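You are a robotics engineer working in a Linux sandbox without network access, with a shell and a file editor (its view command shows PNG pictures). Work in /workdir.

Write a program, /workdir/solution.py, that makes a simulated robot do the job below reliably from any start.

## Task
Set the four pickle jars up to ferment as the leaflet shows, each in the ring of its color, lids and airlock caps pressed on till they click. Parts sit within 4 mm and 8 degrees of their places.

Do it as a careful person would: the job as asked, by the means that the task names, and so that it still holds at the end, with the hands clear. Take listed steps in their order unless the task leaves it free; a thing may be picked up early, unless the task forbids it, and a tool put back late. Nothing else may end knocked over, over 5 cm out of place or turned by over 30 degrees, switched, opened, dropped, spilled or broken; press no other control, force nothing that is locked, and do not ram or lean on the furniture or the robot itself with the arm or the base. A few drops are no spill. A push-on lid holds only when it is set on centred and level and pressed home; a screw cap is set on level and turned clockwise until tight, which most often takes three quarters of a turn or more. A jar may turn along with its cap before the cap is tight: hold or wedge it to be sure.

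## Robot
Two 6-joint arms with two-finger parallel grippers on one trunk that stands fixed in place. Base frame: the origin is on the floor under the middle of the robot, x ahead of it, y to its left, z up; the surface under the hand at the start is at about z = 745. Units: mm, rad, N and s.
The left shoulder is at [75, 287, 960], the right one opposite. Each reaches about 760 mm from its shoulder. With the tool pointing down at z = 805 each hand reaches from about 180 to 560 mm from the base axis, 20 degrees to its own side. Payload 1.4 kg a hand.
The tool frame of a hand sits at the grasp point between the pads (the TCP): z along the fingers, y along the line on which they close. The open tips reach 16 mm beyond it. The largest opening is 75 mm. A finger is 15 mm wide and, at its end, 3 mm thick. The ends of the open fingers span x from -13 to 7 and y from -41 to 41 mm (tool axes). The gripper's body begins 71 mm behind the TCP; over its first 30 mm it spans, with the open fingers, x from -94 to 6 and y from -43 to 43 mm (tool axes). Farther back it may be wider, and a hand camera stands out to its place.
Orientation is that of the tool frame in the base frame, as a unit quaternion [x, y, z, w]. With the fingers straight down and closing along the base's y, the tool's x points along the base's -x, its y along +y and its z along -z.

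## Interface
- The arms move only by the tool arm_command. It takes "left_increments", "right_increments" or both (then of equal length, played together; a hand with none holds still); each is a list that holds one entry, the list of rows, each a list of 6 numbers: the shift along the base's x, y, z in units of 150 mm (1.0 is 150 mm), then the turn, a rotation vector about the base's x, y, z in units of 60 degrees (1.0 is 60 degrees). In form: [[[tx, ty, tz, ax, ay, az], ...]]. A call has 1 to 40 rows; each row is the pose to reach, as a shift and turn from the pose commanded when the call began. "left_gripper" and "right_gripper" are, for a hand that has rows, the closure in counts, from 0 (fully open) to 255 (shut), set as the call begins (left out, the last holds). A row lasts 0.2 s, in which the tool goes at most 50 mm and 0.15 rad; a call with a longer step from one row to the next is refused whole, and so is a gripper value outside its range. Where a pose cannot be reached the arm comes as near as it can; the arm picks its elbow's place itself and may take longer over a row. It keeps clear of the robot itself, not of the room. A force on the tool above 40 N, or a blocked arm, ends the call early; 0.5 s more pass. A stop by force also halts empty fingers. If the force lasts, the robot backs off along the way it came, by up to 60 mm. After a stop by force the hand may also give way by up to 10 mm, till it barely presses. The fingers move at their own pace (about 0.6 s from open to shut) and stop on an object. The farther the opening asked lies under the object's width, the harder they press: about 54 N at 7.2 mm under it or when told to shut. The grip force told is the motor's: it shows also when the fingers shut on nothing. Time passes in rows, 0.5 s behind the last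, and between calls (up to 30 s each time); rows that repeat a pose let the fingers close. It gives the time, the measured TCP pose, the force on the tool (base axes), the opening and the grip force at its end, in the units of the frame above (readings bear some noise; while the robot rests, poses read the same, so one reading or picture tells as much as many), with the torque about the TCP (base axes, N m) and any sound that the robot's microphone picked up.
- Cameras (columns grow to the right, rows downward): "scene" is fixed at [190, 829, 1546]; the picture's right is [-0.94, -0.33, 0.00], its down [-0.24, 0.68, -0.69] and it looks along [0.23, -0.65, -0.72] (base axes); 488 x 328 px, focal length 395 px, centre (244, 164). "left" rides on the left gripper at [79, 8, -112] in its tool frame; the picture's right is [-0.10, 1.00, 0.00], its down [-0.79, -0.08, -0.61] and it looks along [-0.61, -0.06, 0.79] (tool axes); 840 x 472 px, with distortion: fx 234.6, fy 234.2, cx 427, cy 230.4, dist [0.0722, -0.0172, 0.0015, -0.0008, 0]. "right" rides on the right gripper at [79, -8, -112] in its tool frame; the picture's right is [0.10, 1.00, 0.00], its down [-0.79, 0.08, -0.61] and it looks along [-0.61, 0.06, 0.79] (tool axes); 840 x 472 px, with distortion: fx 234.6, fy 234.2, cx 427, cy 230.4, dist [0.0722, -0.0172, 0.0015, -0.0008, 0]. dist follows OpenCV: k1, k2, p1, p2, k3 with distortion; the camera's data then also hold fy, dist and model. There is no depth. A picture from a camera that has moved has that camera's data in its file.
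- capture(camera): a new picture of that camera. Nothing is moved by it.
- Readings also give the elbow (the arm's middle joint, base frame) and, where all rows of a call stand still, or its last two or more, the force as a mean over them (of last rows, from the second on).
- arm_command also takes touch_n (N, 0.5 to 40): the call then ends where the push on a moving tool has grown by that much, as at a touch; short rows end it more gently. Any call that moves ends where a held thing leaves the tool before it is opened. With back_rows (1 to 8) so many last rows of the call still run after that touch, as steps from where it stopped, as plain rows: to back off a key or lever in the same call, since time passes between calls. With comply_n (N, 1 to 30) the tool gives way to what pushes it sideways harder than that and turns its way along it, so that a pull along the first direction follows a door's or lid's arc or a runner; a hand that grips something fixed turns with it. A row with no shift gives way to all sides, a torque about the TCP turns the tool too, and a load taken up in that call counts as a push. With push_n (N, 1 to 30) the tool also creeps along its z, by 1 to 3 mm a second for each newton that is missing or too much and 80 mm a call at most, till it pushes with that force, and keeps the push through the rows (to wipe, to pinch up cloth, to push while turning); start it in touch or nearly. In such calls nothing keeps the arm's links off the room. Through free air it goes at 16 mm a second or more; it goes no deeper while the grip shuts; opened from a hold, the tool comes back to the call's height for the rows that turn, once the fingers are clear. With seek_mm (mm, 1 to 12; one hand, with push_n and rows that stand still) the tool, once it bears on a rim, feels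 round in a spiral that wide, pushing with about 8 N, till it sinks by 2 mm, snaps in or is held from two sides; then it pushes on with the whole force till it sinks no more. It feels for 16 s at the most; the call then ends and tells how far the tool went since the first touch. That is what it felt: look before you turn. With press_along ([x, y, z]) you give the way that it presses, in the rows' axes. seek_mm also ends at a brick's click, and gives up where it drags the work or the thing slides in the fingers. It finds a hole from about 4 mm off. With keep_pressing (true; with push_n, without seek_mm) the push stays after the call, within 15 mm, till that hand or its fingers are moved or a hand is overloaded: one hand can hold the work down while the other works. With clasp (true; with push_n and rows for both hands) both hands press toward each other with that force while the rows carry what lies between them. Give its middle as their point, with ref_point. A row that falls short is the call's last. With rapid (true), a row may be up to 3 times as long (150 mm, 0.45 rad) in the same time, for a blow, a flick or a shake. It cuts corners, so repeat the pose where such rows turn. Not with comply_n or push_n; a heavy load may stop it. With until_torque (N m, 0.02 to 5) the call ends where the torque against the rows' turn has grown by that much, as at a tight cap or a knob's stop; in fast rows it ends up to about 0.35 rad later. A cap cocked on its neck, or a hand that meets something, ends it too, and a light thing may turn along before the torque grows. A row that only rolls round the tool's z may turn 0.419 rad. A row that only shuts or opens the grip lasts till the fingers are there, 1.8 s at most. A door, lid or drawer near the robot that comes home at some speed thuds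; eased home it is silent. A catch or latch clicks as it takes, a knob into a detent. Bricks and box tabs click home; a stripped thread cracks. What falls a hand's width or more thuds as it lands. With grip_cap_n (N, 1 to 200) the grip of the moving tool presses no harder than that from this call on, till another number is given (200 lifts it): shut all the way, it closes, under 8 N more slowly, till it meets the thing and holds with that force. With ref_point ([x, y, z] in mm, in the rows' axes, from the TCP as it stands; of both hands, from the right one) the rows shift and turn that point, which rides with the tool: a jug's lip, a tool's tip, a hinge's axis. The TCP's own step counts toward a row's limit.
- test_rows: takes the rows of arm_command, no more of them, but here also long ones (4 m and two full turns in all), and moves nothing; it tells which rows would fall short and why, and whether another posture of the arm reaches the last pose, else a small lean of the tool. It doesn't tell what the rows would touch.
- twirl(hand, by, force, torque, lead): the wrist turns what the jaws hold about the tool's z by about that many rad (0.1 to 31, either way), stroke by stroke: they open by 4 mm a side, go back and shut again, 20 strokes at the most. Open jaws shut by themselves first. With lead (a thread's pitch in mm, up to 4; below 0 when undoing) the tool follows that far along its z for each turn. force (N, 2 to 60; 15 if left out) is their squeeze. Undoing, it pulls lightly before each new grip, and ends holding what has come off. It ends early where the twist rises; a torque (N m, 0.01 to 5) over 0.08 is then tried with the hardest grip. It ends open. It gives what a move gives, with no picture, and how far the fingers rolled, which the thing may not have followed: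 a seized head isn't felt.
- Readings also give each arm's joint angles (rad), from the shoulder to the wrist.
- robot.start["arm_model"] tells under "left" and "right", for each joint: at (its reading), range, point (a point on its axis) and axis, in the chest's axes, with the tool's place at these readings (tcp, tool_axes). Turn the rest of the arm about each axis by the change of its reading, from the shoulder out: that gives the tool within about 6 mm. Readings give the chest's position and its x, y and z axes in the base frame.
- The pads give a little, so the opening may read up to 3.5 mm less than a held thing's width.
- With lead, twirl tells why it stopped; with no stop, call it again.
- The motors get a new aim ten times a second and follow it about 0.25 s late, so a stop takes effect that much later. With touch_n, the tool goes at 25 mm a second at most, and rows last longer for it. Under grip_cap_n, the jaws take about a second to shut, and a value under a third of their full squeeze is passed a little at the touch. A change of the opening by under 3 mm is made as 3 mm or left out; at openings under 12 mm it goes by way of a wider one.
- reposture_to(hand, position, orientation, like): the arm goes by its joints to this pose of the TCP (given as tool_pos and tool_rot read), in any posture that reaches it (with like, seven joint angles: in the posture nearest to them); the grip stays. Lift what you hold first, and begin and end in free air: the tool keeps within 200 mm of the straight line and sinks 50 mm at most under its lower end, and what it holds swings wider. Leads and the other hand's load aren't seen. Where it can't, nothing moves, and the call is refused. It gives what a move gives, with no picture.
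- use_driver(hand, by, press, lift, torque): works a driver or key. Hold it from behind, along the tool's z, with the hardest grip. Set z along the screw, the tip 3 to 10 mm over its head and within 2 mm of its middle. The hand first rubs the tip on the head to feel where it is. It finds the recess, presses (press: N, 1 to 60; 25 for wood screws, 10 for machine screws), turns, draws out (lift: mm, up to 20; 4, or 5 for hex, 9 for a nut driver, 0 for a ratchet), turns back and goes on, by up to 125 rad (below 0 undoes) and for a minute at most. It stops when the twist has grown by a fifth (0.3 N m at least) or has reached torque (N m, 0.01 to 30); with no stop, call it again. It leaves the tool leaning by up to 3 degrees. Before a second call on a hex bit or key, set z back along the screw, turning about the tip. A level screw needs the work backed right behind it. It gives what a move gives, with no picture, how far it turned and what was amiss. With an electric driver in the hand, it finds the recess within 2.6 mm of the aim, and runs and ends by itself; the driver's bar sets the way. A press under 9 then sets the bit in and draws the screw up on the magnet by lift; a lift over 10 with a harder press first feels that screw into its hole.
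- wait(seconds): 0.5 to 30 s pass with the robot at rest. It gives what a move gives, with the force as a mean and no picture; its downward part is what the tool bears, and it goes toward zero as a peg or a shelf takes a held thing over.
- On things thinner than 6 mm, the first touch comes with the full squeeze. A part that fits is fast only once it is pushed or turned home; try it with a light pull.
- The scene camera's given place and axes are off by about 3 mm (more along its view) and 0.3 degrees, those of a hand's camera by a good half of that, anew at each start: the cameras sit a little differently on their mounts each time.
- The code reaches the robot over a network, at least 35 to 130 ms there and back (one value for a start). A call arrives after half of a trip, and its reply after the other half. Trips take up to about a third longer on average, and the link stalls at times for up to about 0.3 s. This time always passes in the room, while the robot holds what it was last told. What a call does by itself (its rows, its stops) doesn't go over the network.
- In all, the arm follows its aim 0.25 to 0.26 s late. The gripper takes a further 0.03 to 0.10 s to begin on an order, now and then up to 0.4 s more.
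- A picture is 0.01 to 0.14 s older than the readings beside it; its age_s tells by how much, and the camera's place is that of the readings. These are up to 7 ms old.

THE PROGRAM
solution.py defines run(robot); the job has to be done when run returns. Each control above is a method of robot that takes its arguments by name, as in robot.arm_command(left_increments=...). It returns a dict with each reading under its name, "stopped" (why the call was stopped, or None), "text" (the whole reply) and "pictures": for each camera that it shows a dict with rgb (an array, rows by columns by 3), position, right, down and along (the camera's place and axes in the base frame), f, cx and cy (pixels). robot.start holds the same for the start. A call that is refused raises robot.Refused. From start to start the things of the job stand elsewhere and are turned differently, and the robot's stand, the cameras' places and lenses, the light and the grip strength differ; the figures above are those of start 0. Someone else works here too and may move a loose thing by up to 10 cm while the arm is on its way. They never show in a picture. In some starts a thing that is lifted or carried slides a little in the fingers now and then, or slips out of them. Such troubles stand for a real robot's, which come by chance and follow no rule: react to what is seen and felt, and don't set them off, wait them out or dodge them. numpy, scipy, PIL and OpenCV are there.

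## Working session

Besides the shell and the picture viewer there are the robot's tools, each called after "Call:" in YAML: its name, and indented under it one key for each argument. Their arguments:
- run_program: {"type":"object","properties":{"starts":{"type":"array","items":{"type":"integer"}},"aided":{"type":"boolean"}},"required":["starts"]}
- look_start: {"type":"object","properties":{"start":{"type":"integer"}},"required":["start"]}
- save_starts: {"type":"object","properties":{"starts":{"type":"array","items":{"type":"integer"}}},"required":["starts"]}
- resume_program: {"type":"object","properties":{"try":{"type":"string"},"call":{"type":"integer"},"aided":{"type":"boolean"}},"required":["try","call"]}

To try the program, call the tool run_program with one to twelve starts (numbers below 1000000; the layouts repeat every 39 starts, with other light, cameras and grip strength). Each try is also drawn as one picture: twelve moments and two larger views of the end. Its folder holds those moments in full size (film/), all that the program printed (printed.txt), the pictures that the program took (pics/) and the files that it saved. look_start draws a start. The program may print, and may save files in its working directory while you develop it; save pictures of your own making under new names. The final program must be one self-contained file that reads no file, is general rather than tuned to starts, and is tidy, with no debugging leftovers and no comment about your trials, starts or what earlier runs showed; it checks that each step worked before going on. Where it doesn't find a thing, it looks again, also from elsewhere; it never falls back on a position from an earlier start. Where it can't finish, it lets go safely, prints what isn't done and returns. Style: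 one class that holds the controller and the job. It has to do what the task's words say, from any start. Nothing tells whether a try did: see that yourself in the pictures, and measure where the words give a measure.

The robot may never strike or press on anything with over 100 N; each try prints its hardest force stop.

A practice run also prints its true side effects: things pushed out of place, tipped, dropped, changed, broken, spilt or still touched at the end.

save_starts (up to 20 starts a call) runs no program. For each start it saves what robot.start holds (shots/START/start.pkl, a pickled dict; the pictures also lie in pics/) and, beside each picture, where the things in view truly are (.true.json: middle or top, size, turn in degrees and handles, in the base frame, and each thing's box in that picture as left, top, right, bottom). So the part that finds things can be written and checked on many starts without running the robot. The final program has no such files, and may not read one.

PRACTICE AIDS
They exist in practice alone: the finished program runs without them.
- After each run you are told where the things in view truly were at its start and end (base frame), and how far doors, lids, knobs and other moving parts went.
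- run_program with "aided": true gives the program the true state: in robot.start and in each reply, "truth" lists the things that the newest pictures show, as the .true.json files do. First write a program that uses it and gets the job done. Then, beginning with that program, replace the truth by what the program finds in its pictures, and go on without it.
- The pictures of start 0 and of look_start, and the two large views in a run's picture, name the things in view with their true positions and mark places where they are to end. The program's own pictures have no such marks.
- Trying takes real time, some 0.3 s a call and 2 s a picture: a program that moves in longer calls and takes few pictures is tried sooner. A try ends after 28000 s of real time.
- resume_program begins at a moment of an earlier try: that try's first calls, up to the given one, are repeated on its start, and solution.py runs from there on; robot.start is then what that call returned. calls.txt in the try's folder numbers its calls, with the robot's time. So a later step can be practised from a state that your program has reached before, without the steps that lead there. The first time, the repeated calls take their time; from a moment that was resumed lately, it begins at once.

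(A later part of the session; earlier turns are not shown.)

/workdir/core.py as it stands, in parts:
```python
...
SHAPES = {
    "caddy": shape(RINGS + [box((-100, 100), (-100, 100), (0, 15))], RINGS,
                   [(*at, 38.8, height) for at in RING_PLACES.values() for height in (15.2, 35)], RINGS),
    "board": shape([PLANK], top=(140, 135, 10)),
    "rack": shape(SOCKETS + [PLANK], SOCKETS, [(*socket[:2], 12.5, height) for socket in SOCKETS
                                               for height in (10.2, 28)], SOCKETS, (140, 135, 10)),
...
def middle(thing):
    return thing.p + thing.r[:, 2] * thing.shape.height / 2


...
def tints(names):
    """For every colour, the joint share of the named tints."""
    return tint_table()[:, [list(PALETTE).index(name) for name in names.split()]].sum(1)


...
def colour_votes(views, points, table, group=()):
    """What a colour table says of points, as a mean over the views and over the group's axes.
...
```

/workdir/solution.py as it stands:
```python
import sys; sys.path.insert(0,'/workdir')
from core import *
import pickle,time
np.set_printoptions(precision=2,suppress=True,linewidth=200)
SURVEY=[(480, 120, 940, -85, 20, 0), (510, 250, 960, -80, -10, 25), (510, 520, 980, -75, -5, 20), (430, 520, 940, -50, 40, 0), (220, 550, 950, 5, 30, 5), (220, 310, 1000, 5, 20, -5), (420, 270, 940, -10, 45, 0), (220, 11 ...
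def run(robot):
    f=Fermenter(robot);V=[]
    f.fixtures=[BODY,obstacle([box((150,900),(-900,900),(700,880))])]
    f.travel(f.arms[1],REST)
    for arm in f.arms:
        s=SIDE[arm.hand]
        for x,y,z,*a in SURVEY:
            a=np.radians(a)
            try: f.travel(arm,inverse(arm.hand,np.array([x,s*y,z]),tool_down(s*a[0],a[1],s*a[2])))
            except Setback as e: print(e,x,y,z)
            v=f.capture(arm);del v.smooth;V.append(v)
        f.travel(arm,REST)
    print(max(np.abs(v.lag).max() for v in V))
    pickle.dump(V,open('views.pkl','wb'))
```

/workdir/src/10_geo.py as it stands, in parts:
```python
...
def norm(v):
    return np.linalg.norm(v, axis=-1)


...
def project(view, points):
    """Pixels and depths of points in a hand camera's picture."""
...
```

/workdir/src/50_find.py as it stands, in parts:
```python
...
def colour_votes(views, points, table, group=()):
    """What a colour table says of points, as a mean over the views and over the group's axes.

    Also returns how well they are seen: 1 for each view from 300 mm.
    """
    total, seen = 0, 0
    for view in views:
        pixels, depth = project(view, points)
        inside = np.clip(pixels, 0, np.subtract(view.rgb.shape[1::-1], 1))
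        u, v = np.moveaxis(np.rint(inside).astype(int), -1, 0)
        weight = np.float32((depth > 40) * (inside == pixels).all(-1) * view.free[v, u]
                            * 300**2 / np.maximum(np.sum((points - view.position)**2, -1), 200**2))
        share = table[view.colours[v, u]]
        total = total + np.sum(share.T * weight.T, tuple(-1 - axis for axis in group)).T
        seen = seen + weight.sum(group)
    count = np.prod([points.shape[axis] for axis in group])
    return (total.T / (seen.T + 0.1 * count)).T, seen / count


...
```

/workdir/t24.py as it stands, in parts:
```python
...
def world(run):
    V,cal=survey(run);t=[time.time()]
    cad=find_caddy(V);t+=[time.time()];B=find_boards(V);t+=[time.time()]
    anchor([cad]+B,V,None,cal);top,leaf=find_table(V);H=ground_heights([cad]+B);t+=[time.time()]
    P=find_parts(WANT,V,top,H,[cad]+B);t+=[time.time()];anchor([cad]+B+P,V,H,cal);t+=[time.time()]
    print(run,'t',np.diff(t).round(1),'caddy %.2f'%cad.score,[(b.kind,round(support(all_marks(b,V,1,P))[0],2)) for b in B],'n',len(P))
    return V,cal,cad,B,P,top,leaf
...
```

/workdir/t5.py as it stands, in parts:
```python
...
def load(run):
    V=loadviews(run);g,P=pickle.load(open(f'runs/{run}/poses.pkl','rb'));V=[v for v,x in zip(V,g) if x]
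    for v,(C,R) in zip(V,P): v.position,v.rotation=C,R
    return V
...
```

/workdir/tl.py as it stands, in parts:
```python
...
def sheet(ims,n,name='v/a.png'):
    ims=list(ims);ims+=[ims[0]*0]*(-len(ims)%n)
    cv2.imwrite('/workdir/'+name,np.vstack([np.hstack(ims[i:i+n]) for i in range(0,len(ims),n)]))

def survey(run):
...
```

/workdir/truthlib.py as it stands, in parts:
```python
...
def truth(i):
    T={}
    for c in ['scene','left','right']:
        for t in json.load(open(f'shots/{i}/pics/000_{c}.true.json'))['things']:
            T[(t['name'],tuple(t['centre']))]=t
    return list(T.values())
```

```bash
cd /workdir && cat src/60_plan.py src/70_control.py src/99_run.py build.py
```

```text
# ---------------------------------------------------------------------------------- planning
# A grip is the tool's pose in the frame of the part that it holds, with the width held. A hold is
# a height on the part's axis, how far along the fingers the axis passes, the width and a cost.

HOLDS = {
    "jar": [(62, -2, 60, 0), (72, -2, 60, 0.3), (50, 4, 60, 0.6)],
    "weight": [(19, 10, 16, 0), (22, 11, 16, 0.2)],
    "lid": [(20.5, 10, 25, 0), (22, 11, 25, 0.3)],
    "airlock": [(40, 5, 30, 0), (40, 10, 30, 0.2)],
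    "cap": [(7, 11, 36, 0), (8.5, 11, 36, 0.3)],
}
NO_LOAD = np.zeros((0, 3))
REST = np.array([0.0, -0.05, 1.45, 1.1, np.pi / 2, 0.0])


def grips(kind):
    result = []
    for (height, depth, width, cost), lean in itertools.product(HOLDS[kind], np.radians(np.r_[5:70:8, 75, 90])):
        r = tool_down(0, lean)
        result.append(Record(p=UP * height - r[:, 2] * depth, r=r, width=width, cost=cost + 1.5 * abs(lean - 0.25)))
    return result


def load_of(part, grip):
    """A held part's rim points in the tool frame."""
    return (rim_points(part.kind) - grip.p) @ grip.r


def way_in(r):
    """The direction from which a hand comes down on a part: up, but in the plane of its fingers."""
    return unit(UP - r[..., 1] * r[..., 2, 1:2])


def clearance(arm, q, opening, obstacles, load=NO_LOAD, limit=25.0):
    """How far an arm at each set of motor angles stays from the obstacles, up to the limit."""
    points, radii = arm_points(arm, q, opening, load)
    gap = np.full(len(q), limit)
    for chosen in (radii < 10, radii >= 10):
        flat, reach = points[:, chosen].reshape(-1, 3), limit + radii[chosen].max()
        low, high = flat.min(0) - reach, flat.max(0) + reach
        for thing in obstacles:
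            if norm(np.clip(thing.p, low, high) - thing.p) < thing.shape.extent:
                gap = np.minimum(gap, (distance(flat, thing, reach).reshape(len(q), -1) - radii[chosen]).min(1))
    return gap


def posture_cost(q):
    return 6 * np.maximum(0.3 - joint_room(q), 0) + 0.25 * (q[..., 4] - np.pi / 2)**2 + 0.25 * q[..., 5]**2


def stance(arm, part, grip, opening, grounds, obstacles):
    """The best way round to have this grip on a part: the tool's pose and a cost, or None."""
    p, r = part.p + part.r @ SPINS @ grip.p, part.r @ SPINS @ grip.r
    q = motor_angles(arm.hand, arm.error, p + np.array([0, 15, 45])[:, None, None] * way_in(r), np.stack([r] * 3))
    chosen = np.flatnonzero(joint_room(q).min(0) > 0.07)
    if len(chosen):
        chosen = chosen[clearance(arm, q[0, chosen], opening, grounds, limit=2.0) > 0.8]
    if not len(chosen):
        return None
    gap = clearance(arm, q[:, chosen].reshape(-1, 6), opening, obstacles, limit=14.0).reshape(3, -1).min(0)
    cost = np.where(gap > 1, posture_cost(q[0, chosen]) + 5 * (1 - gap / 14)**3, np.inf)
    best = np.argmin(cost)
    return Record(p=p[chosen[best]], r=r[chosen[best]], cost=cost[best], gap=gap[best]) if gap[best] > 1 else None


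def resample(hand, path, step):
    """Points along a path of motor angles, about a step (mm) apart, and the way covered at each."""
    share = np.linspace(0, 1, 12, endpoint=False)[:, None]
    q = np.vstack([a + share * (b - a) for a, b in zip(path, path[1:])] + [path[-1]])
    way = np.r_[0, np.cumsum(strides(hand, q) + 1e-6)]
    even = np.linspace(0, way[-1], 2 + int(way[-1] / step))
    return np.array([np.interp(even, way, column) for column in q.T]).T, even


def strides(hand, q):
    """The length of each step of the tool, a turn counting as much as it does toward a row's limit."""
    p, r = forward(hand, q)
    return np.maximum(norm(np.diff(p, axis=0)), 333 * norm(rotvec(r[1:] @ r[:-1].transpose(0, 2, 1))))


def route(arm, start, goal, opening, obstacles, load):
    """The shortest of some paths of motor angles that stays clear of the obstacles, or None."""
    def raised(q, by):
        return np.clip(q + by * np.array([0, -1, 0, 1, 0, 0]), Q_MIN + 0.05, Q_MAX - 0.05)

    rises, random = (0, 0.07, 0.15, 0.25, 0.4, 0.6), np.random.default_rng(0)
    paths = [[start, raised(start, a), raised(goal, b), goal] for a in rises for b in rises]
    paths += [[start, raised(start, a), REST + random.normal(0, 0.3, 6) * [1.5, 1, 1, 1, 1, 1], raised(goal, b), goal]
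              for a, b in random.choice(rises, (60, 2))]
    tracks = [(path, *resample(arm.hand, path, 14)) for path in paths if joint_room(np.array(path[2])) > 0]
    ends = clearance(arm, np.array([start, goal]), opening, obstacles, load) - 1
    best, least = None, -12.0
    for path, q, way in sorted(tracks, key=lambda track: track[2][-1]):
        needed = np.minimum(np.minimum(ends[0] + 0.3 * way, ends[1] + 0.3 * (way[-1] - way)), 24)
        spare = (clearance(arm, q, opening, obstacles, load) - needed).min()
        if spare >= 0:
            return path
        if spare > least:
            best, least = path, spare
    return best


def viewpoints(arm, target, ranges):
    """Motor angles at which the hand's camera sees the target clear of its fingers, and its places."""
    grid = np.array(list(itertools.product(np.radians(np.arange(-130, 131, 13)), np.radians([12, 30, 48, 66]),
                                           np.radians([-35, 0, 35]), ranges)))
    heading, pitch, aside, away = grid.T
    r = tool_down(heading, pitch)
    sight = r @ turn(1, -0.3) @ turn(0, aside)[..., 2:]
    eye = target - away[:, None] * sight[..., 0]
    q = motor_angles(arm.hand, arm.error, eye - r @ CAMERA, r)
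    keep = joint_room(q) > 0.1
    return q[keep], eye[keep]


# ------------------------------------------------------------------------ controller and job

FRICTION = np.array([0.009, 0.011, 0.015, 0.016, 0.015, 0.013])
FRICTION_BY_LOAD = np.array([0, 0.002, 0, 0, 0, 0])
STIFFNESS = np.array([80.0, 80.0, 80.0, 10.0, 10.0, 10.0])
RUN_UP = np.array([0.01, 0.012, 0.012, 0.02, 0.025, 0.025])
WEIGHTS = {"jar": 2.0, "weight": 0.4, "lid": 0.15, "airlock": 0.1, "cap": 0.05}
WIDEST = 75.0
BODY = obstacle([box((-80, 165), (-450, 450), (830, 892)), drum(30, 890, 1700)]
                + [drum(62, 890, 1000, at=arm_base(hand)[:2]) for hand in SIDE])
TABLE_TOP = obstacle([box((150, 1100), (-900, 900), (TABLE - 100, TABLE))])


class Setback(Exception):
    """A step did not work out."""


class Fermenter:
    """Drives the two arms, keeps track of the kit and puts it together."""

    def __init__(self, robot):
        self.robot = robot
        self.reading = robot.start
        self.sounds = []
        self.arms = [Record(hand=hand, error=ERROR_MEAN, trim=np.zeros(6), adrift=False, part=None, grip=None)
                     for hand in SIDE]
        for arm in self.arms:
            arm.aim = self.angles(arm)
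        self.things, self.grounds, self.fixtures = [], [TABLE_TOP], []

    # ---- readings

    def other(self, arm):
        return self.arms[arm is self.arms[0]]

    def angles(self, arm):
        """The motor readings, made finer with the tool's reading."""
        q = np.delete(self.reading[arm.hand + "_joint angles"], 2)
        miss = self.reading[arm.hand + "_tool_pos"] - forward(arm.hand, q)[0]
        slope = jacobian(arm.hand, q)[:3]
        return q + slope.T @ np.linalg.solve(slope @ slope.T + 2500 * np.eye(3), miss)

    def opening(self, arm):
        return self.reading[arm.hand + "_grip_width"]

    def tool(self, arm):
        q = self.angles(arm)
        return true_pose(arm.hand, arm.error, q, arm.aim - q)

    def obstacles(self, arm):
        """All that an arm has to keep off, except for the table and the boards."""
        other = self.other(arm)
        return ([thing for thing in self.things if thing is not arm.part] + self.fixtures
                + arm_obstacles(other, self.angles(other), self.opening(other)))

    def capture(self, arm):
        picture = self.robot.capture(camera=arm.hand)["pictures"][arm.hand]
        axes = np.array([picture["right"], picture["down"], picture["along"]]).T
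        q = self.angles(arm)
        view = Record(hand=arm.hand, q=q, lag=arm.aim - q, rgb=picture["rgb"], dist=np.array(picture["dist"]),
                      told=(np.array(picture["position"]), Rotation.from_matrix(axes).as_matrix()),
                      focal=np.array([picture["f"], picture["fy"]]), centre=np.array([picture["cx"], picture["cy"]]),
                      smooth=cv2.GaussianBlur(picture["rgb"].astype(np.float32), (0, 0), 0.6), edge_level=5.0)
        view.position, view.rotation = camera_pose(view, arm.error)
        view.hands = np.concatenate([
            placed(loft_solids(hand_lofts(each.hand, self.opening(each))[2 * (each is arm):], 1.5), *self.tool(each))
            for each in self.arms])
        return view

    # ---- moving

    def send(self, arm, aims, opening=None, **options):
        """Runs an arm's command through these motor angles."""
        rows = [arm.aim]
        for aim in aims:
            count = 1
            while strides(arm.hand, np.linspace(rows[-1], aim, count + 1)).max() > 48:
                count += 1
            rows += list(np.linspace(rows[-1], aim, count + 1)[1:])
        if opening is not None:
            options[arm.hand + "_gripper"] = round(255 * (1 - np.clip(opening / WIDEST, 0, 1)))
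        for first in range(1, len(rows), 40):
            p, r = forward(arm.hand, np.array(rows[first - 1:first + 40]))
            options[arm.hand + "_increments"] = [
                np.hstack([(p[1:] - p[0]) / 150, rotvec(r[1:] @ r[0].T) / (np.pi / 3)]).tolist()]
            self.reading = self.robot.arm_command(**options)
            arm.aim = rows[first:first + 40][-1]
            self.sounds.append(self.reading.get("heard") or "")
            trouble = self.reading["stopped"] or next((key for key in self.reading if "out of reach" in key), None)
            if trouble:
                arm.aim, arm.adrift = self.angles(arm), True
                raise Setback(trouble)

    def regain(self, arm):
        """Gives the arm a known command again after a call that was cut short."""
        q = self.angles(arm)
        p, r = forward(arm.hand, q)
        self.reading = self.robot.reposture_to(hand=arm.hand, position=p.tolist(), like=np.insert(q, 2, 0).tolist(),
                                               orientation=Rotation.from_matrix(r).as_quat().tolist())
        arm.aim, arm.adrift = q, False

    def friction(self, arm, q):
        return FRICTION + FRICTION_BY_LOAD * np.abs(gravity_torque(arm.hand, q))

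    def give(self, arm, q, force):
        """How far the command has to lead the joints for the tool to exert this force."""
        return jacobian(arm.hand, q)[:3].T @ force / 1000 / STIFFNESS

    def bearing(self, arm, q):
        return self.give(arm, q, UP * WEIGHTS[arm.part.kind]) if arm.part else 0.0

    def drive(self, arm, path, stride=40, opening=None):
        """Follows a path of motor angles, easing in and out, with the command ahead of the friction."""
        q, way = resample(arm.hand, path, 2)
        time = np.linspace(0, 1, 4 + int(1.25 * way[-1] / stride))
        q = q[np.rint((0.5 * time + 0.5 * time**2 * (3 - 2 * time)) * (len(q) - 1)).astype(int)]
        lead = self.friction(arm, q[1:]) * np.tanh(np.diff(q, axis=0) / 0.002)
        self.send(arm, q[1:] + lead + self.bearing(arm, q[-1]), opening)

    def travel(self, arm, goal, opening=None):
        """Goes through free air to these motor angles."""
        if arm.adrift:
            self.regain(arm)
        load = load_of(arm.part, arm.grip) if arm.part else NO_LOAD
        obstacles = self.obstacles(arm) + self.grounds
        path = route(arm, self.angles(arm), goal, max(opening or 0, self.opening(arm)), obstacles, load)
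        if path is None:
            raise Setback("no free way")
        self.drive(arm, path, 30 if arm.part else 42, opening)

    def glide(self, arm, pose, top, stop):
        """Comes down toward a tool pose from top to stop (mm) along its way in.

        Every joint takes the same run-up each time, so that its friction repeats and the arm's
        trim can make up for it.
        """
        def line(heights):
            p = pose.p + np.array(heights)[:, None] * way_in(pose.r)
            return motor_angles(arm.hand, arm.error, p, np.stack([pose.r] * len(p)))

        change = np.subtract(*line([0, top]))
        sense = np.where(np.abs(change) > 0.008, np.sign(change), [1, -1, 1, 1, 1, 1])
        left = np.linspace(1, 0, 5 + int((top - stop) / 7))**1.4
        q = line(stop + (top - stop) * left)
        if not np.isfinite(q).all():
            raise Setback("out of reach")
        run_up = sense * np.maximum(RUN_UP - np.abs(change), 0) * np.clip(3 * left - 2, 0, 1)[:, None]
        friction, steady = self.friction(arm, q[-1]), self.bearing(arm, q[-1])
        here = self.angles(arm)
        rise = resample(arm.hand, [here, q[0] - run_up[0]], 14)[0]
        rise = rise[1:] + friction * np.tanh((rise[-1] - here) / 0.004) + steady
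        self.send(arm, [*rise, rise[-1], *(q - run_up + sense * friction + steady + arm.trim)])
        return q[-1] - motor_angles(arm.hand, arm.error, *self.tool(arm))

    def rise(self, arm, height, way=UP):
        """Goes straight up, or as far up as the arm reaches."""
        p, r = self.tool(arm)
        q = motor_angles(arm.hand, arm.error, p + np.linspace(0, height, 9)[:, None] * way, np.stack([r] * 9))
        self.drive(arm, [self.angles(arm), *q[1:][joint_room(q[1:]) > 0]], 14)

    def set_fingers(self, arm, opening, **options):
        self.send(arm, [arm.aim], opening, **options)


def run(robot):
    Fermenter(robot).run()
import glob,sys
parts=sorted(glob.glob('/workdir/src/*.py'))
txt=''.join(open(p).read() for p in parts)
open('/workdir/core.py','w').write(txt)
if 'final' in sys.argv: open('/workdir/solution.py','w').write(txt)
```

```bash
cd /workdir && cat exp.py solution.py truthlib.py
```

```text
from core import *
import pickle,time,copy
np.set_printoptions(precision=1,suppress=True,linewidth=200)
class X(Fermenter):
    def setup(s,f):
        err,F=pickle.load(open(f,'rb'))
        for a in s.arms: a.error=err[a.hand]
        for t in F: t.shape=SHAPES[t.kind]
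        s.things=F;s.grounds=[obstacle([box((150,1100),(-900,900),(700,755))])];s.fixtures=[BODY,obstacle([box((0,300),(-250,250),(-100,400))],np.array([655,-30,745.]),turn(1,np.radians(31)))]
        s.log=[];s.n=0
    def send(s,arm,aims,opening=None,**k):
        try: super().send(arm,aims,opening,**k)
        finally:
            s.log.append(dict(h=arm.hand,aim=arm.aim,r=s.reading))
            ex={k:v for k,v in s.reading.items() if not k.startswith(('left','right','chest')) and k not in('text','truth','pictures','time_s') and v}
            if ex: print('EXTRA',ex)
    def capture(s,arm):
        v=super().capture(arm);s.log.append(dict(view={k:x for k,x in vars(v).items() if k!='smooth'}));return v
    def tr(s):
        r=s.robot.capture(camera='scene');return r.get('truth')
    def show(s,name,views,things):
        from tl import draw
        cv2.imwrite(name+'.png',np.hstack([draw(things,v,(project(v,things[0].p)[0],70),480) for v in views]))
    def plan(s,arm,part,goal,drop=0):
        best=None;obs=s.obstacles(arm)
        for g in sorted(grips(part.kind),key=lambda g:g.cost):
            if best and g.cost>best.cost: break
            o=min(g.width+16,WIDEST)
            a=stance(arm,part,g,o,s.grounds,obs)
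            b=a and stance(arm,goal,g,min(g.width+6,75),s.grounds,[t for t in obs if t is not part])
            if b and (not best or g.cost+a.cost+b.cost<best.cost): best=Record(grip=g,pick=a,place=b,opening=o,cost=g.cost+a.cost+b.cost)
        print('plan',part.kind,'lean %.0f cost %.2f gaps %.1f %.1f'%(np.degrees(np.arccos(-best.grip.r[2,2])),best.cost,best.pick.gap,best.place.gap));return best
    def pick(s,arm,part,plan,force=200):
        pose=plan.pick;way=way_in(pose.r)
        clear=((rim_points(part.kind)@part.r.T+part.p-pose.p)@way).max()-(pose.r[:,2]*16)@way+4
        top=clear+30
        s.travel(arm,motor_angles(arm.hand,arm.error,pose.p+way*top,pose.r),plan.opening)
        arm.trim=arm.trim*0;e=s.glide(arm,pose,top,clear+6);arm.trim=arm.trim+e
        v=s.capture(arm);old=copy.copy(part)
        move_to(part,search(part,[v],spread_of(part,2,.5,.02),[t for t in s.things if t is not part]));S=adjust([part],[spread_of(part,2,.5,.02)],[v],s.things,[old])
        print(' hover res',e*1e3,'moved',part.p-old.p,np.round(S,2))
        pose.p=pose.p+middle(part)-middle(old)
        e=s.glide(arm,pose,top,0);print(' at grasp',s.tool(arm)[0]-pose.p)
        s.send(arm,[arm.aim],0,grip_cap_n=force);print(' width',s.opening(arm),s.reading[arm.hand+'_finger_force'])
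        p,r=s.tool(arm);arm.part=part;arm.grip=Record(p=part.r.T@(p-part.p),r=part.r.T@r,width=plan.grip.width)
        s.rise(arm,50,way);print(' lifted',s.opening(arm),s.reading[arm.hand+'_ft_force'])
    def carry(s,arm):
        p,r=s.tool(arm);arm.part.r=r@arm.grip.r.T;arm.part.p=p-arm.part.r@arm.grip.p
    def watch(s,arm,goal,pose):
        o=s.other(arm);q,eye=viewpoints(o,goal.p+[0,0,5],[200,240,290])
        qa=motor_angles(arm.hand,arm.error,pose.p+np.array([0,40,90])[:,None]*UP,np.stack([pose.r]*3))
        obs=[t for t in s.things if t is not arm.part]+s.fixtures+s.grounds+sum((arm_obstacles(arm,x,60) for x in qa if np.isfinite(x).all()),[])
        own=unit((pose.p+pose.r@CAMERA-goal.p)[:2]);d=eye-goal.p;el=np.arcsin(d[:,2]/norm(d))
        cost=3*(unit(d[:,:2])@own)**2+norm(d)/120+4*(el-.4)**2+posture_cost(q)*.5
        sol=np.concatenate([placed(loft_solids(hand_lofts(arm.hand,arm.grip.width),2),pose.p+UP*15,pose.r)]+[placed(t.shape.solids,t.p,t.r) for t in s.things if norm((t.p-goal.p)[:2])>30 and t is not arm.part])
        pts=goal.p+rim_points(goal.kind)
        best=None
        for k in np.argsort(cost)[:120]:
            if best and cost[k]>best[0]: break
            if clearance(o,q[k:k+1],75,obs,limit=30)[0]<29: continue
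            c=cost[k]+4*blocked(eye[k],pts,sol).mean()
            if not best or c<best[0]: best=(c,k)
        k=best[1];print(' watch',d[k],best[0]);s.travel(o,q[k])
    def pose_for(s,arm,goal,near):
        r=goal.r@SPINS@arm.grip.r;k=np.argmax(np.einsum('nij,ij->n',r,near.r));return Record(p=goal.p+goal.r@SPINS[k]@arm.grip.p,r=r[k])
    def hover(s,arm,goal,base,pose,gap,name):
        part=arm.part;rel=goal.p-base.p
        s.watch(arm,goal,pose);top=gap+22
        pose=s.pose_for(arm,goal,pose)
        s.travel(arm,motor_angles(arm.hand,arm.error,pose.p+UP*top,pose.r));arm.trim=arm.trim*0
        for it in range(2):
            e=s.glide(arm,pose,top,gap);arm.trim=arm.trim+e;print(' glide miss',s.tool(arm)[0]-pose.p-UP*gap)
            V=[s.capture(a) for a in s.arms];s.carry(arm);old=[copy.copy(part),copy.copy(base)]
            sp=[spread_of(part,2,2,.04),spread_of(base,1.5,.7,.01)]
            for t,x in zip((part,base),sp): move_to(t,search(t,V,x,[u for u in s.things if u is not t]))
            S=adjust([part,base],sp,V,[t for t in s.things if t is not part and t is not base],old)
            print(' part moved',part.p-old[0].p,'%.1f deg'%np.degrees(angle_between(part.r[:,2],old[0].r[:,2])),'base',base.p-old[1].p,np.round(S,2).ravel())
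            s.show(f'{name}{it}',V,[part,base])
            p,r=s.tool(arm);arm.grip.p=part.r.T@(p-part.p);arm.grip.r=part.r.T@r;goal.p=base.p+rel
            print(' off goal',part.p-goal.p,'tilt',np.degrees(part.r[:2,2]))
            pose=s.pose_for(arm,goal,pose)
        return pose,top
    def state(s,arm,tag=''):
        s.carry(arm) if arm.part else 0
        h=arm.hand;print('  ',tag,'tool',s.tool(arm)[0],'pitch %.1f'%np.degrees(np.arccos(-s.tool(arm)[1][2,2])),'F',s.reading[h+'_ft_force'],'lag',(arm.aim-s.angles(arm))*1e3,'w',s.opening(arm))
    def release(s,arm,extra=10):
        s.carry(arm);s.send(arm,[s.angles(arm)],min(arm.grip.width+extra,75));arm.part=None;s.send(arm,[arm.aim]);s.rise(arm,60)
    def truth(s,goal):
        for cam in ('left','right'):
            for t in s.robot.capture(camera=cam).get('truth') or []:
                if norm(np.array(t['centre'][:2])-goal.p[:2])<25: print('   TRUTH',cam,t['name'],t['centre'],t.get('foot_top_z'),t.get('tilt'))
    def resume(s,run):
        s.setup(f'/workdir/runs/{run}/world.pkl')
        for l in pickle.load(open(f'/workdir/runs/{run}/log.pkl','rb')):
            if 'aim' in l: s.arms[l['h']=='right'].aim=l['aim']
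    def save(s):
        s.log+=[dict(h=a.hand,aim=a.aim) for a in s.arms]
        pickle.dump(s.log,open('log.pkl','wb'));pickle.dump(({a.hand:a.error for a in s.arms},s.things),open('world.pkl','wb'))
import sys; sys.path.insert(0,'/workdir')
from core import *
import pickle,time
np.set_printoptions(precision=2,suppress=True,linewidth=200)
SURVEY=[(480, 120, 940, -85, 20, 0), (510, 250, 960, -80, -10, 25), (510, 520, 980, -75, -5, 20), (430, 520, 940, -50, 40, 0), (220, 550, 950, 5, 30, 5), (220, 310, 1000, 5, 20, -5), (420, 270, 940, -10, 45, 0), (220, 110, 950, 15, 30, 0), (510, 80, 980, 80, -10, -30), (490, 260, 950, 100, 5, -5), (470, 430, 940, 95, 15, 0)]
def run(robot):
    f=Fermenter(robot);V=[]
    f.fixtures=[BODY,obstacle([box((150,900),(-900,900),(700,880))])]
    f.travel(f.arms[1],REST)
    for arm in f.arms:
        s=SIDE[arm.hand]
        for x,y,z,*a in SURVEY:
            a=np.radians(a)
            try: f.travel(arm,inverse(arm.hand,np.array([x,s*y,z]),tool_down(s*a[0],a[1],s*a[2])))
            except Setback as e: print(e,x,y,z)
            v=f.capture(arm);del v.smooth;V.append(v)
        f.travel(arm,REST)
    print(max(np.abs(v.lag).max() for v in V))
    pickle.dump(V,open('views.pkl','wb'))
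import json,glob
def truth(i):
    T={}
    for c in ['scene','left','right']:
        for t in json.load(open(f'shots/{i}/pics/000_{c}.true.json'))['things']:
            T[(t['name'],tuple(t['centre']))]=t
    return list(T.values())
```

```bash
cd /workdir && sed -i 's/\* 300\*\*2 \//* 300.0**2 \//' src/50_find.py && python3 build.py && OMP_NUM_THREADS=1 python3 t24.py 32 14
```

```text
019_start32 t [ 2.8  9.   1.5 32.9  3.7] caddy 3.19 [('rack', np.float64(0.7)), ('board', np.float64(0.87))] n 19
   air:58.2,-0,0/0 air:13.7,1,96/90 air:3.5,0,0/0 jar:0.6,-0,64/65 air:3.5,-0,0/0 lid:2.4,-0,0/0 cap:2.5,0,18/19 lid:2.6,-0,0/0
   l84/81 l82/81 l83/80 l81/79 c98/80 c93/79 c98/75 c93/74 w84/73 w82/72 w87/67 w74/71 j57/57 j53/60 j51/56 j73/59 a84/65 a84/63 a77/51
019_start14 t [ 2.6 10.3  1.6 40.6  3.6] caddy 3.71 [('rack', np.float64(0.73)), ('board', np.float64(0.86))] n 18
   air:0.9,-1,91/90 air:0.2,-0,91/90 air:78.4,-17,23/0 air:95.3,-15,91/0 cap:0.4,0,150/31
   l81/77 l80/77 l74/75 l60/73 c95/85 c97/80 c98/79 c91/73 w82/70 w78/67 w78/65 w62/62 j70/48 j50/57 j58/50 j53/64 a83/51 a80/50
```

View /workdir/v/m32.png

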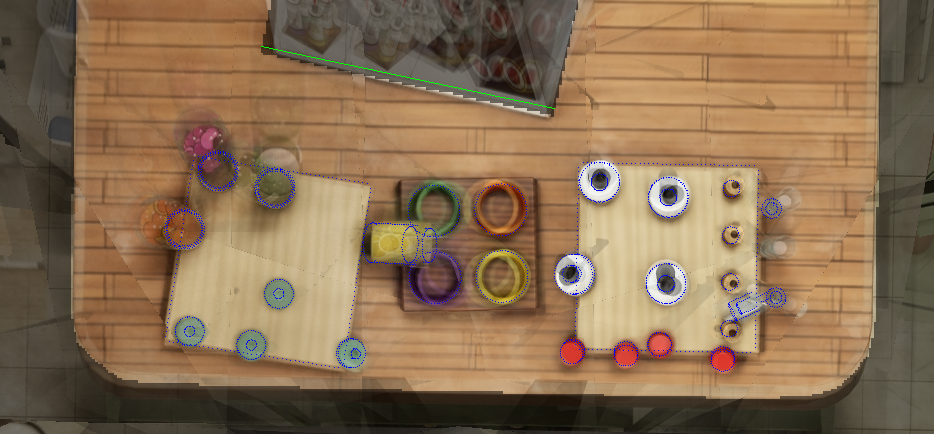

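View /workdir/v/m14.png

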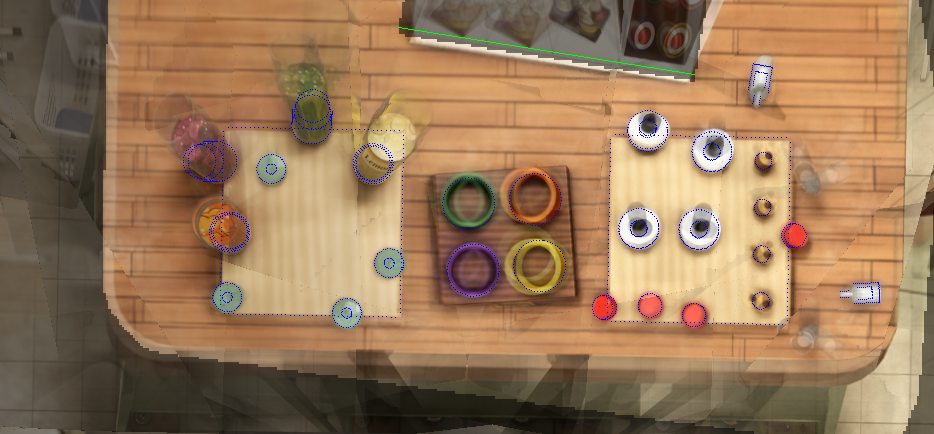

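```bash
cd /workdir && cat t10.py | head -40; python3 - <<'E'
from truthlib import truth
for s in (32,14):
    for t in truth(s):
        if 'air' in t['name']: print(s,t)
E
```

```text
from tl import *
from truthlib import truth
def anchored(run,verbose=True):
    V,cal=survey(run)
    T=truth(int(run.split('start')[1])%39)
    T=[thing(x['name'].split()[-1],x['centre'],x['yaw']) for x in T if x['tilt']==0]
    t=T[0]
    for sp in (7,3,1.5):
        t=search(t,V,np.diag([sp,sp,sp,.002*sp,.002*sp,.003*sp]),[])
    G=t.r@T[0].r.T;print('caddy',t.p-T[0].p,np.degrees(rotvec(G)))
    F=[t]
    for t0 in T[1:]:
        u=thing_at(t0.kind,t.p+G@(t0.p-T[0].p))
        for sp in (3,1.5): u=search(u,V,spread_of(u,sp,sp,.01),[])
        F.append(u)
    for rep in range(2):
        P=[thing_at(u.kind,[*u.p[:2],round(t0.p[2]/5)*5]) for u,t0 in zip(F,T)]
        t1=time.time();S=adjust(F,[np.diag([8,8,.3,.002,.002,.02])]+[spread_of(u,8,.4,.01) for u in F[1:]],V,[],P,cal)
    A=np.array([u.p for u in F]);B=np.array([u.p for u in T]);a,b=A-A.mean(0),B-B.mean(0)
    z=(a[:,0]+1j*a[:,1]);w=(b[:,0]+1j*b[:,1]);k=(z*w.conj()).sum()/(w*w.conj()).sum();res=z-k/abs(k)*w
    print(run,'shift',(A-B).mean(0),'scale %.4f yaw %.2f'%(abs(k),np.degrees(np.angle(k))),'res',np.abs(res),'z',(A-B)[:,2].std().round(2),'t %.1f'%(time.time()-t1))
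    print('   support',np.array(S)[:,0])
    for h,e in cal.errors.items(): print('  ',(e.reshape(4,6)*np.array([[1e3]*6,[1e3]*6,[1,1,1,1e3,1e3,1e3],[1,1,1,1e3,1e3,1e3]])).ravel().round(1))
    return V,cal,F
if __name__=='__main__':
    for run in sys.argv[1:]: anchored(run)
32 {'name': 'airlock', 'centre': [486.0, -440.0, 775.0], 'size': [30.0, 30.0, 60.0], 'yaw': 26.0, 'tilt': 0, 'foot_top_z': [745.0, 805.0], 'box': [238, 179, 280, 212]}
32 {'name': 'airlock', 'centre': [395.0, -401.0, 770.0], 'size': [30.0, 30.0, 60.0], 'yaw': 31.0, 'tilt': 90, 'foot_top_z': [749.0, 791.0], 'box': [250, 111, 304, 150]}
32 {'name': 'airlock', 'centre': [413.0, -454.0, 775.0], 'size': [30.0, 30.0, 60.0], 'yaw': 87.0, 'tilt': 0, 'foot_top_z': [745.0, 805.0], 'box': [200, 120, 255, 158]}
32 {'name': 'airlock', 'centre': [546.0, -445.0, 775.0], 'size': [30.0, 30.0, 60.0], 'yaw': 69.0, 'tilt': 0, 'foot_top_z': [745.0, 805.0], 'box': [249, 213, 285, 245]}
32 {'name': 'airlock cap', 'centre': [327.0, -151.0, 756.0], 'size': [36.0, 36.0, 12.0], 'yaw': -94.0, 'tilt': 19, 'foot_top_z': [742.0, 770.0], 'box': [479, 82, 512, 118]}
14 {'name': 'airlock', 'centre': [737.0, -427.0, 760.0], 'size': [30.0, 30.0, 60.0], 'yaw': -97.0, 'tilt': 90, 'foot_top_z': [739.0, 781.0]}
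14 {'name': 'airlock', 'centre': [429.0, -582.0, 760.0], 'size': [30.0, 30.0, 60.0], 'yaw': -177.0, 'tilt': 90, 'foot_top_z': [739.0, 781.0], 'box': [133, 147, 195, 171]}
14 {'name': 'airlock', 'centre': [588.0, -507.0, 775.0], 'size': [30.0, 30.0, 60.0], 'yaw': -136.0, 'tilt': 0, 'foot_top_z': [745.0, 805.0], 'box': [242, 244, 276, 275]}
14 {'name': 'airlock', 'centre': [369.0, -508.0, 775.0], 'size': [30.0, 30.0, 60.0], 'yaw': 164.0, 'tilt': 0, 'foot_top_z': [745.0, 805.0], 'box': [156, 102, 218, 140]}
14 {'name': 'airlock cap', 'centre': [401.0, -201.0, 759.0], 'size': [36.0, 36.0, 12.0], 'yaw': 164.0, 'tilt': 31, 'foot_top_z': [742.0, 776.0], 'box': [438, 147, 464, 175]}
```

```bash
cd /workdir && cat >> tl.py <<'E'

def loadworld(s,pre='019_start'):
    run=pre+str(s);V,cal=survey(run)
    cal,cad,B,P,top,leaf,poses=pickle.load(open(f'/workdir/runs/{run}/world.pkl','rb'))
    for v,(p,r) in zip(V,poses): v.position,v.rotation=p,r
    for t in [cad]+B+P: t.shape=SHAPES[t.kind]
    return V,cal,cad,B,P,top,leaf
def truthmap(s,P):
    from truthlib import truth
    T=truth(int(s)%39)
    A=np.array([t['centre'] for t in T[1:]]);M=np.array([middle(p) for p in P]);j=norm(A[:,None]-M).argmin(1);ok=norm(A-M[j])<15
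    z=A[:,0]+1j*A[:,1];w=M[j,0]+1j*M[j,1];c=np.polyfit(z[ok],w[ok],1)
    for t in T:
        u=np.polyval(c,t['centre'][0]+1j*t['centre'][1]);t['at']=np.array([u.real,u.imag,t['centre'][2]])
    return T
def crop(view,p,mm=45,S=160):
    uv,d=project(view,p)
    w=mm*view.focal[0]/max(d,1);k=S/(2*w)
    M=np.array([[-k,0,S/2+k*uv[0]],[0,-k,S/2+k*uv[1]]])
    return cv2.warpAffine(view.rgb[...,::-1].copy(),M,(S,S),flags=cv2.INTER_CUBIC)
def bestviews(V,p,n):
    return sorted(V,key=lambda v:-colour_votes([v],np.array([p]),tints('red'))[1][0])[:n]
E
cat > t25.py <<'E'
from tl import *
ims=[]
for s in sys.argv[1:]:
    V,cal,cad,B,P,top,leaf=loadworld(s);T=truthmap(s,P)
    for t in T:
        if t['name']=='airlock': ims+=[crop(v,t['at']) for v in bestviews(V,t['at'],8)]
sheet(ims,8)
E
python3 t25.py 32 14
```

```text
(no output)
```

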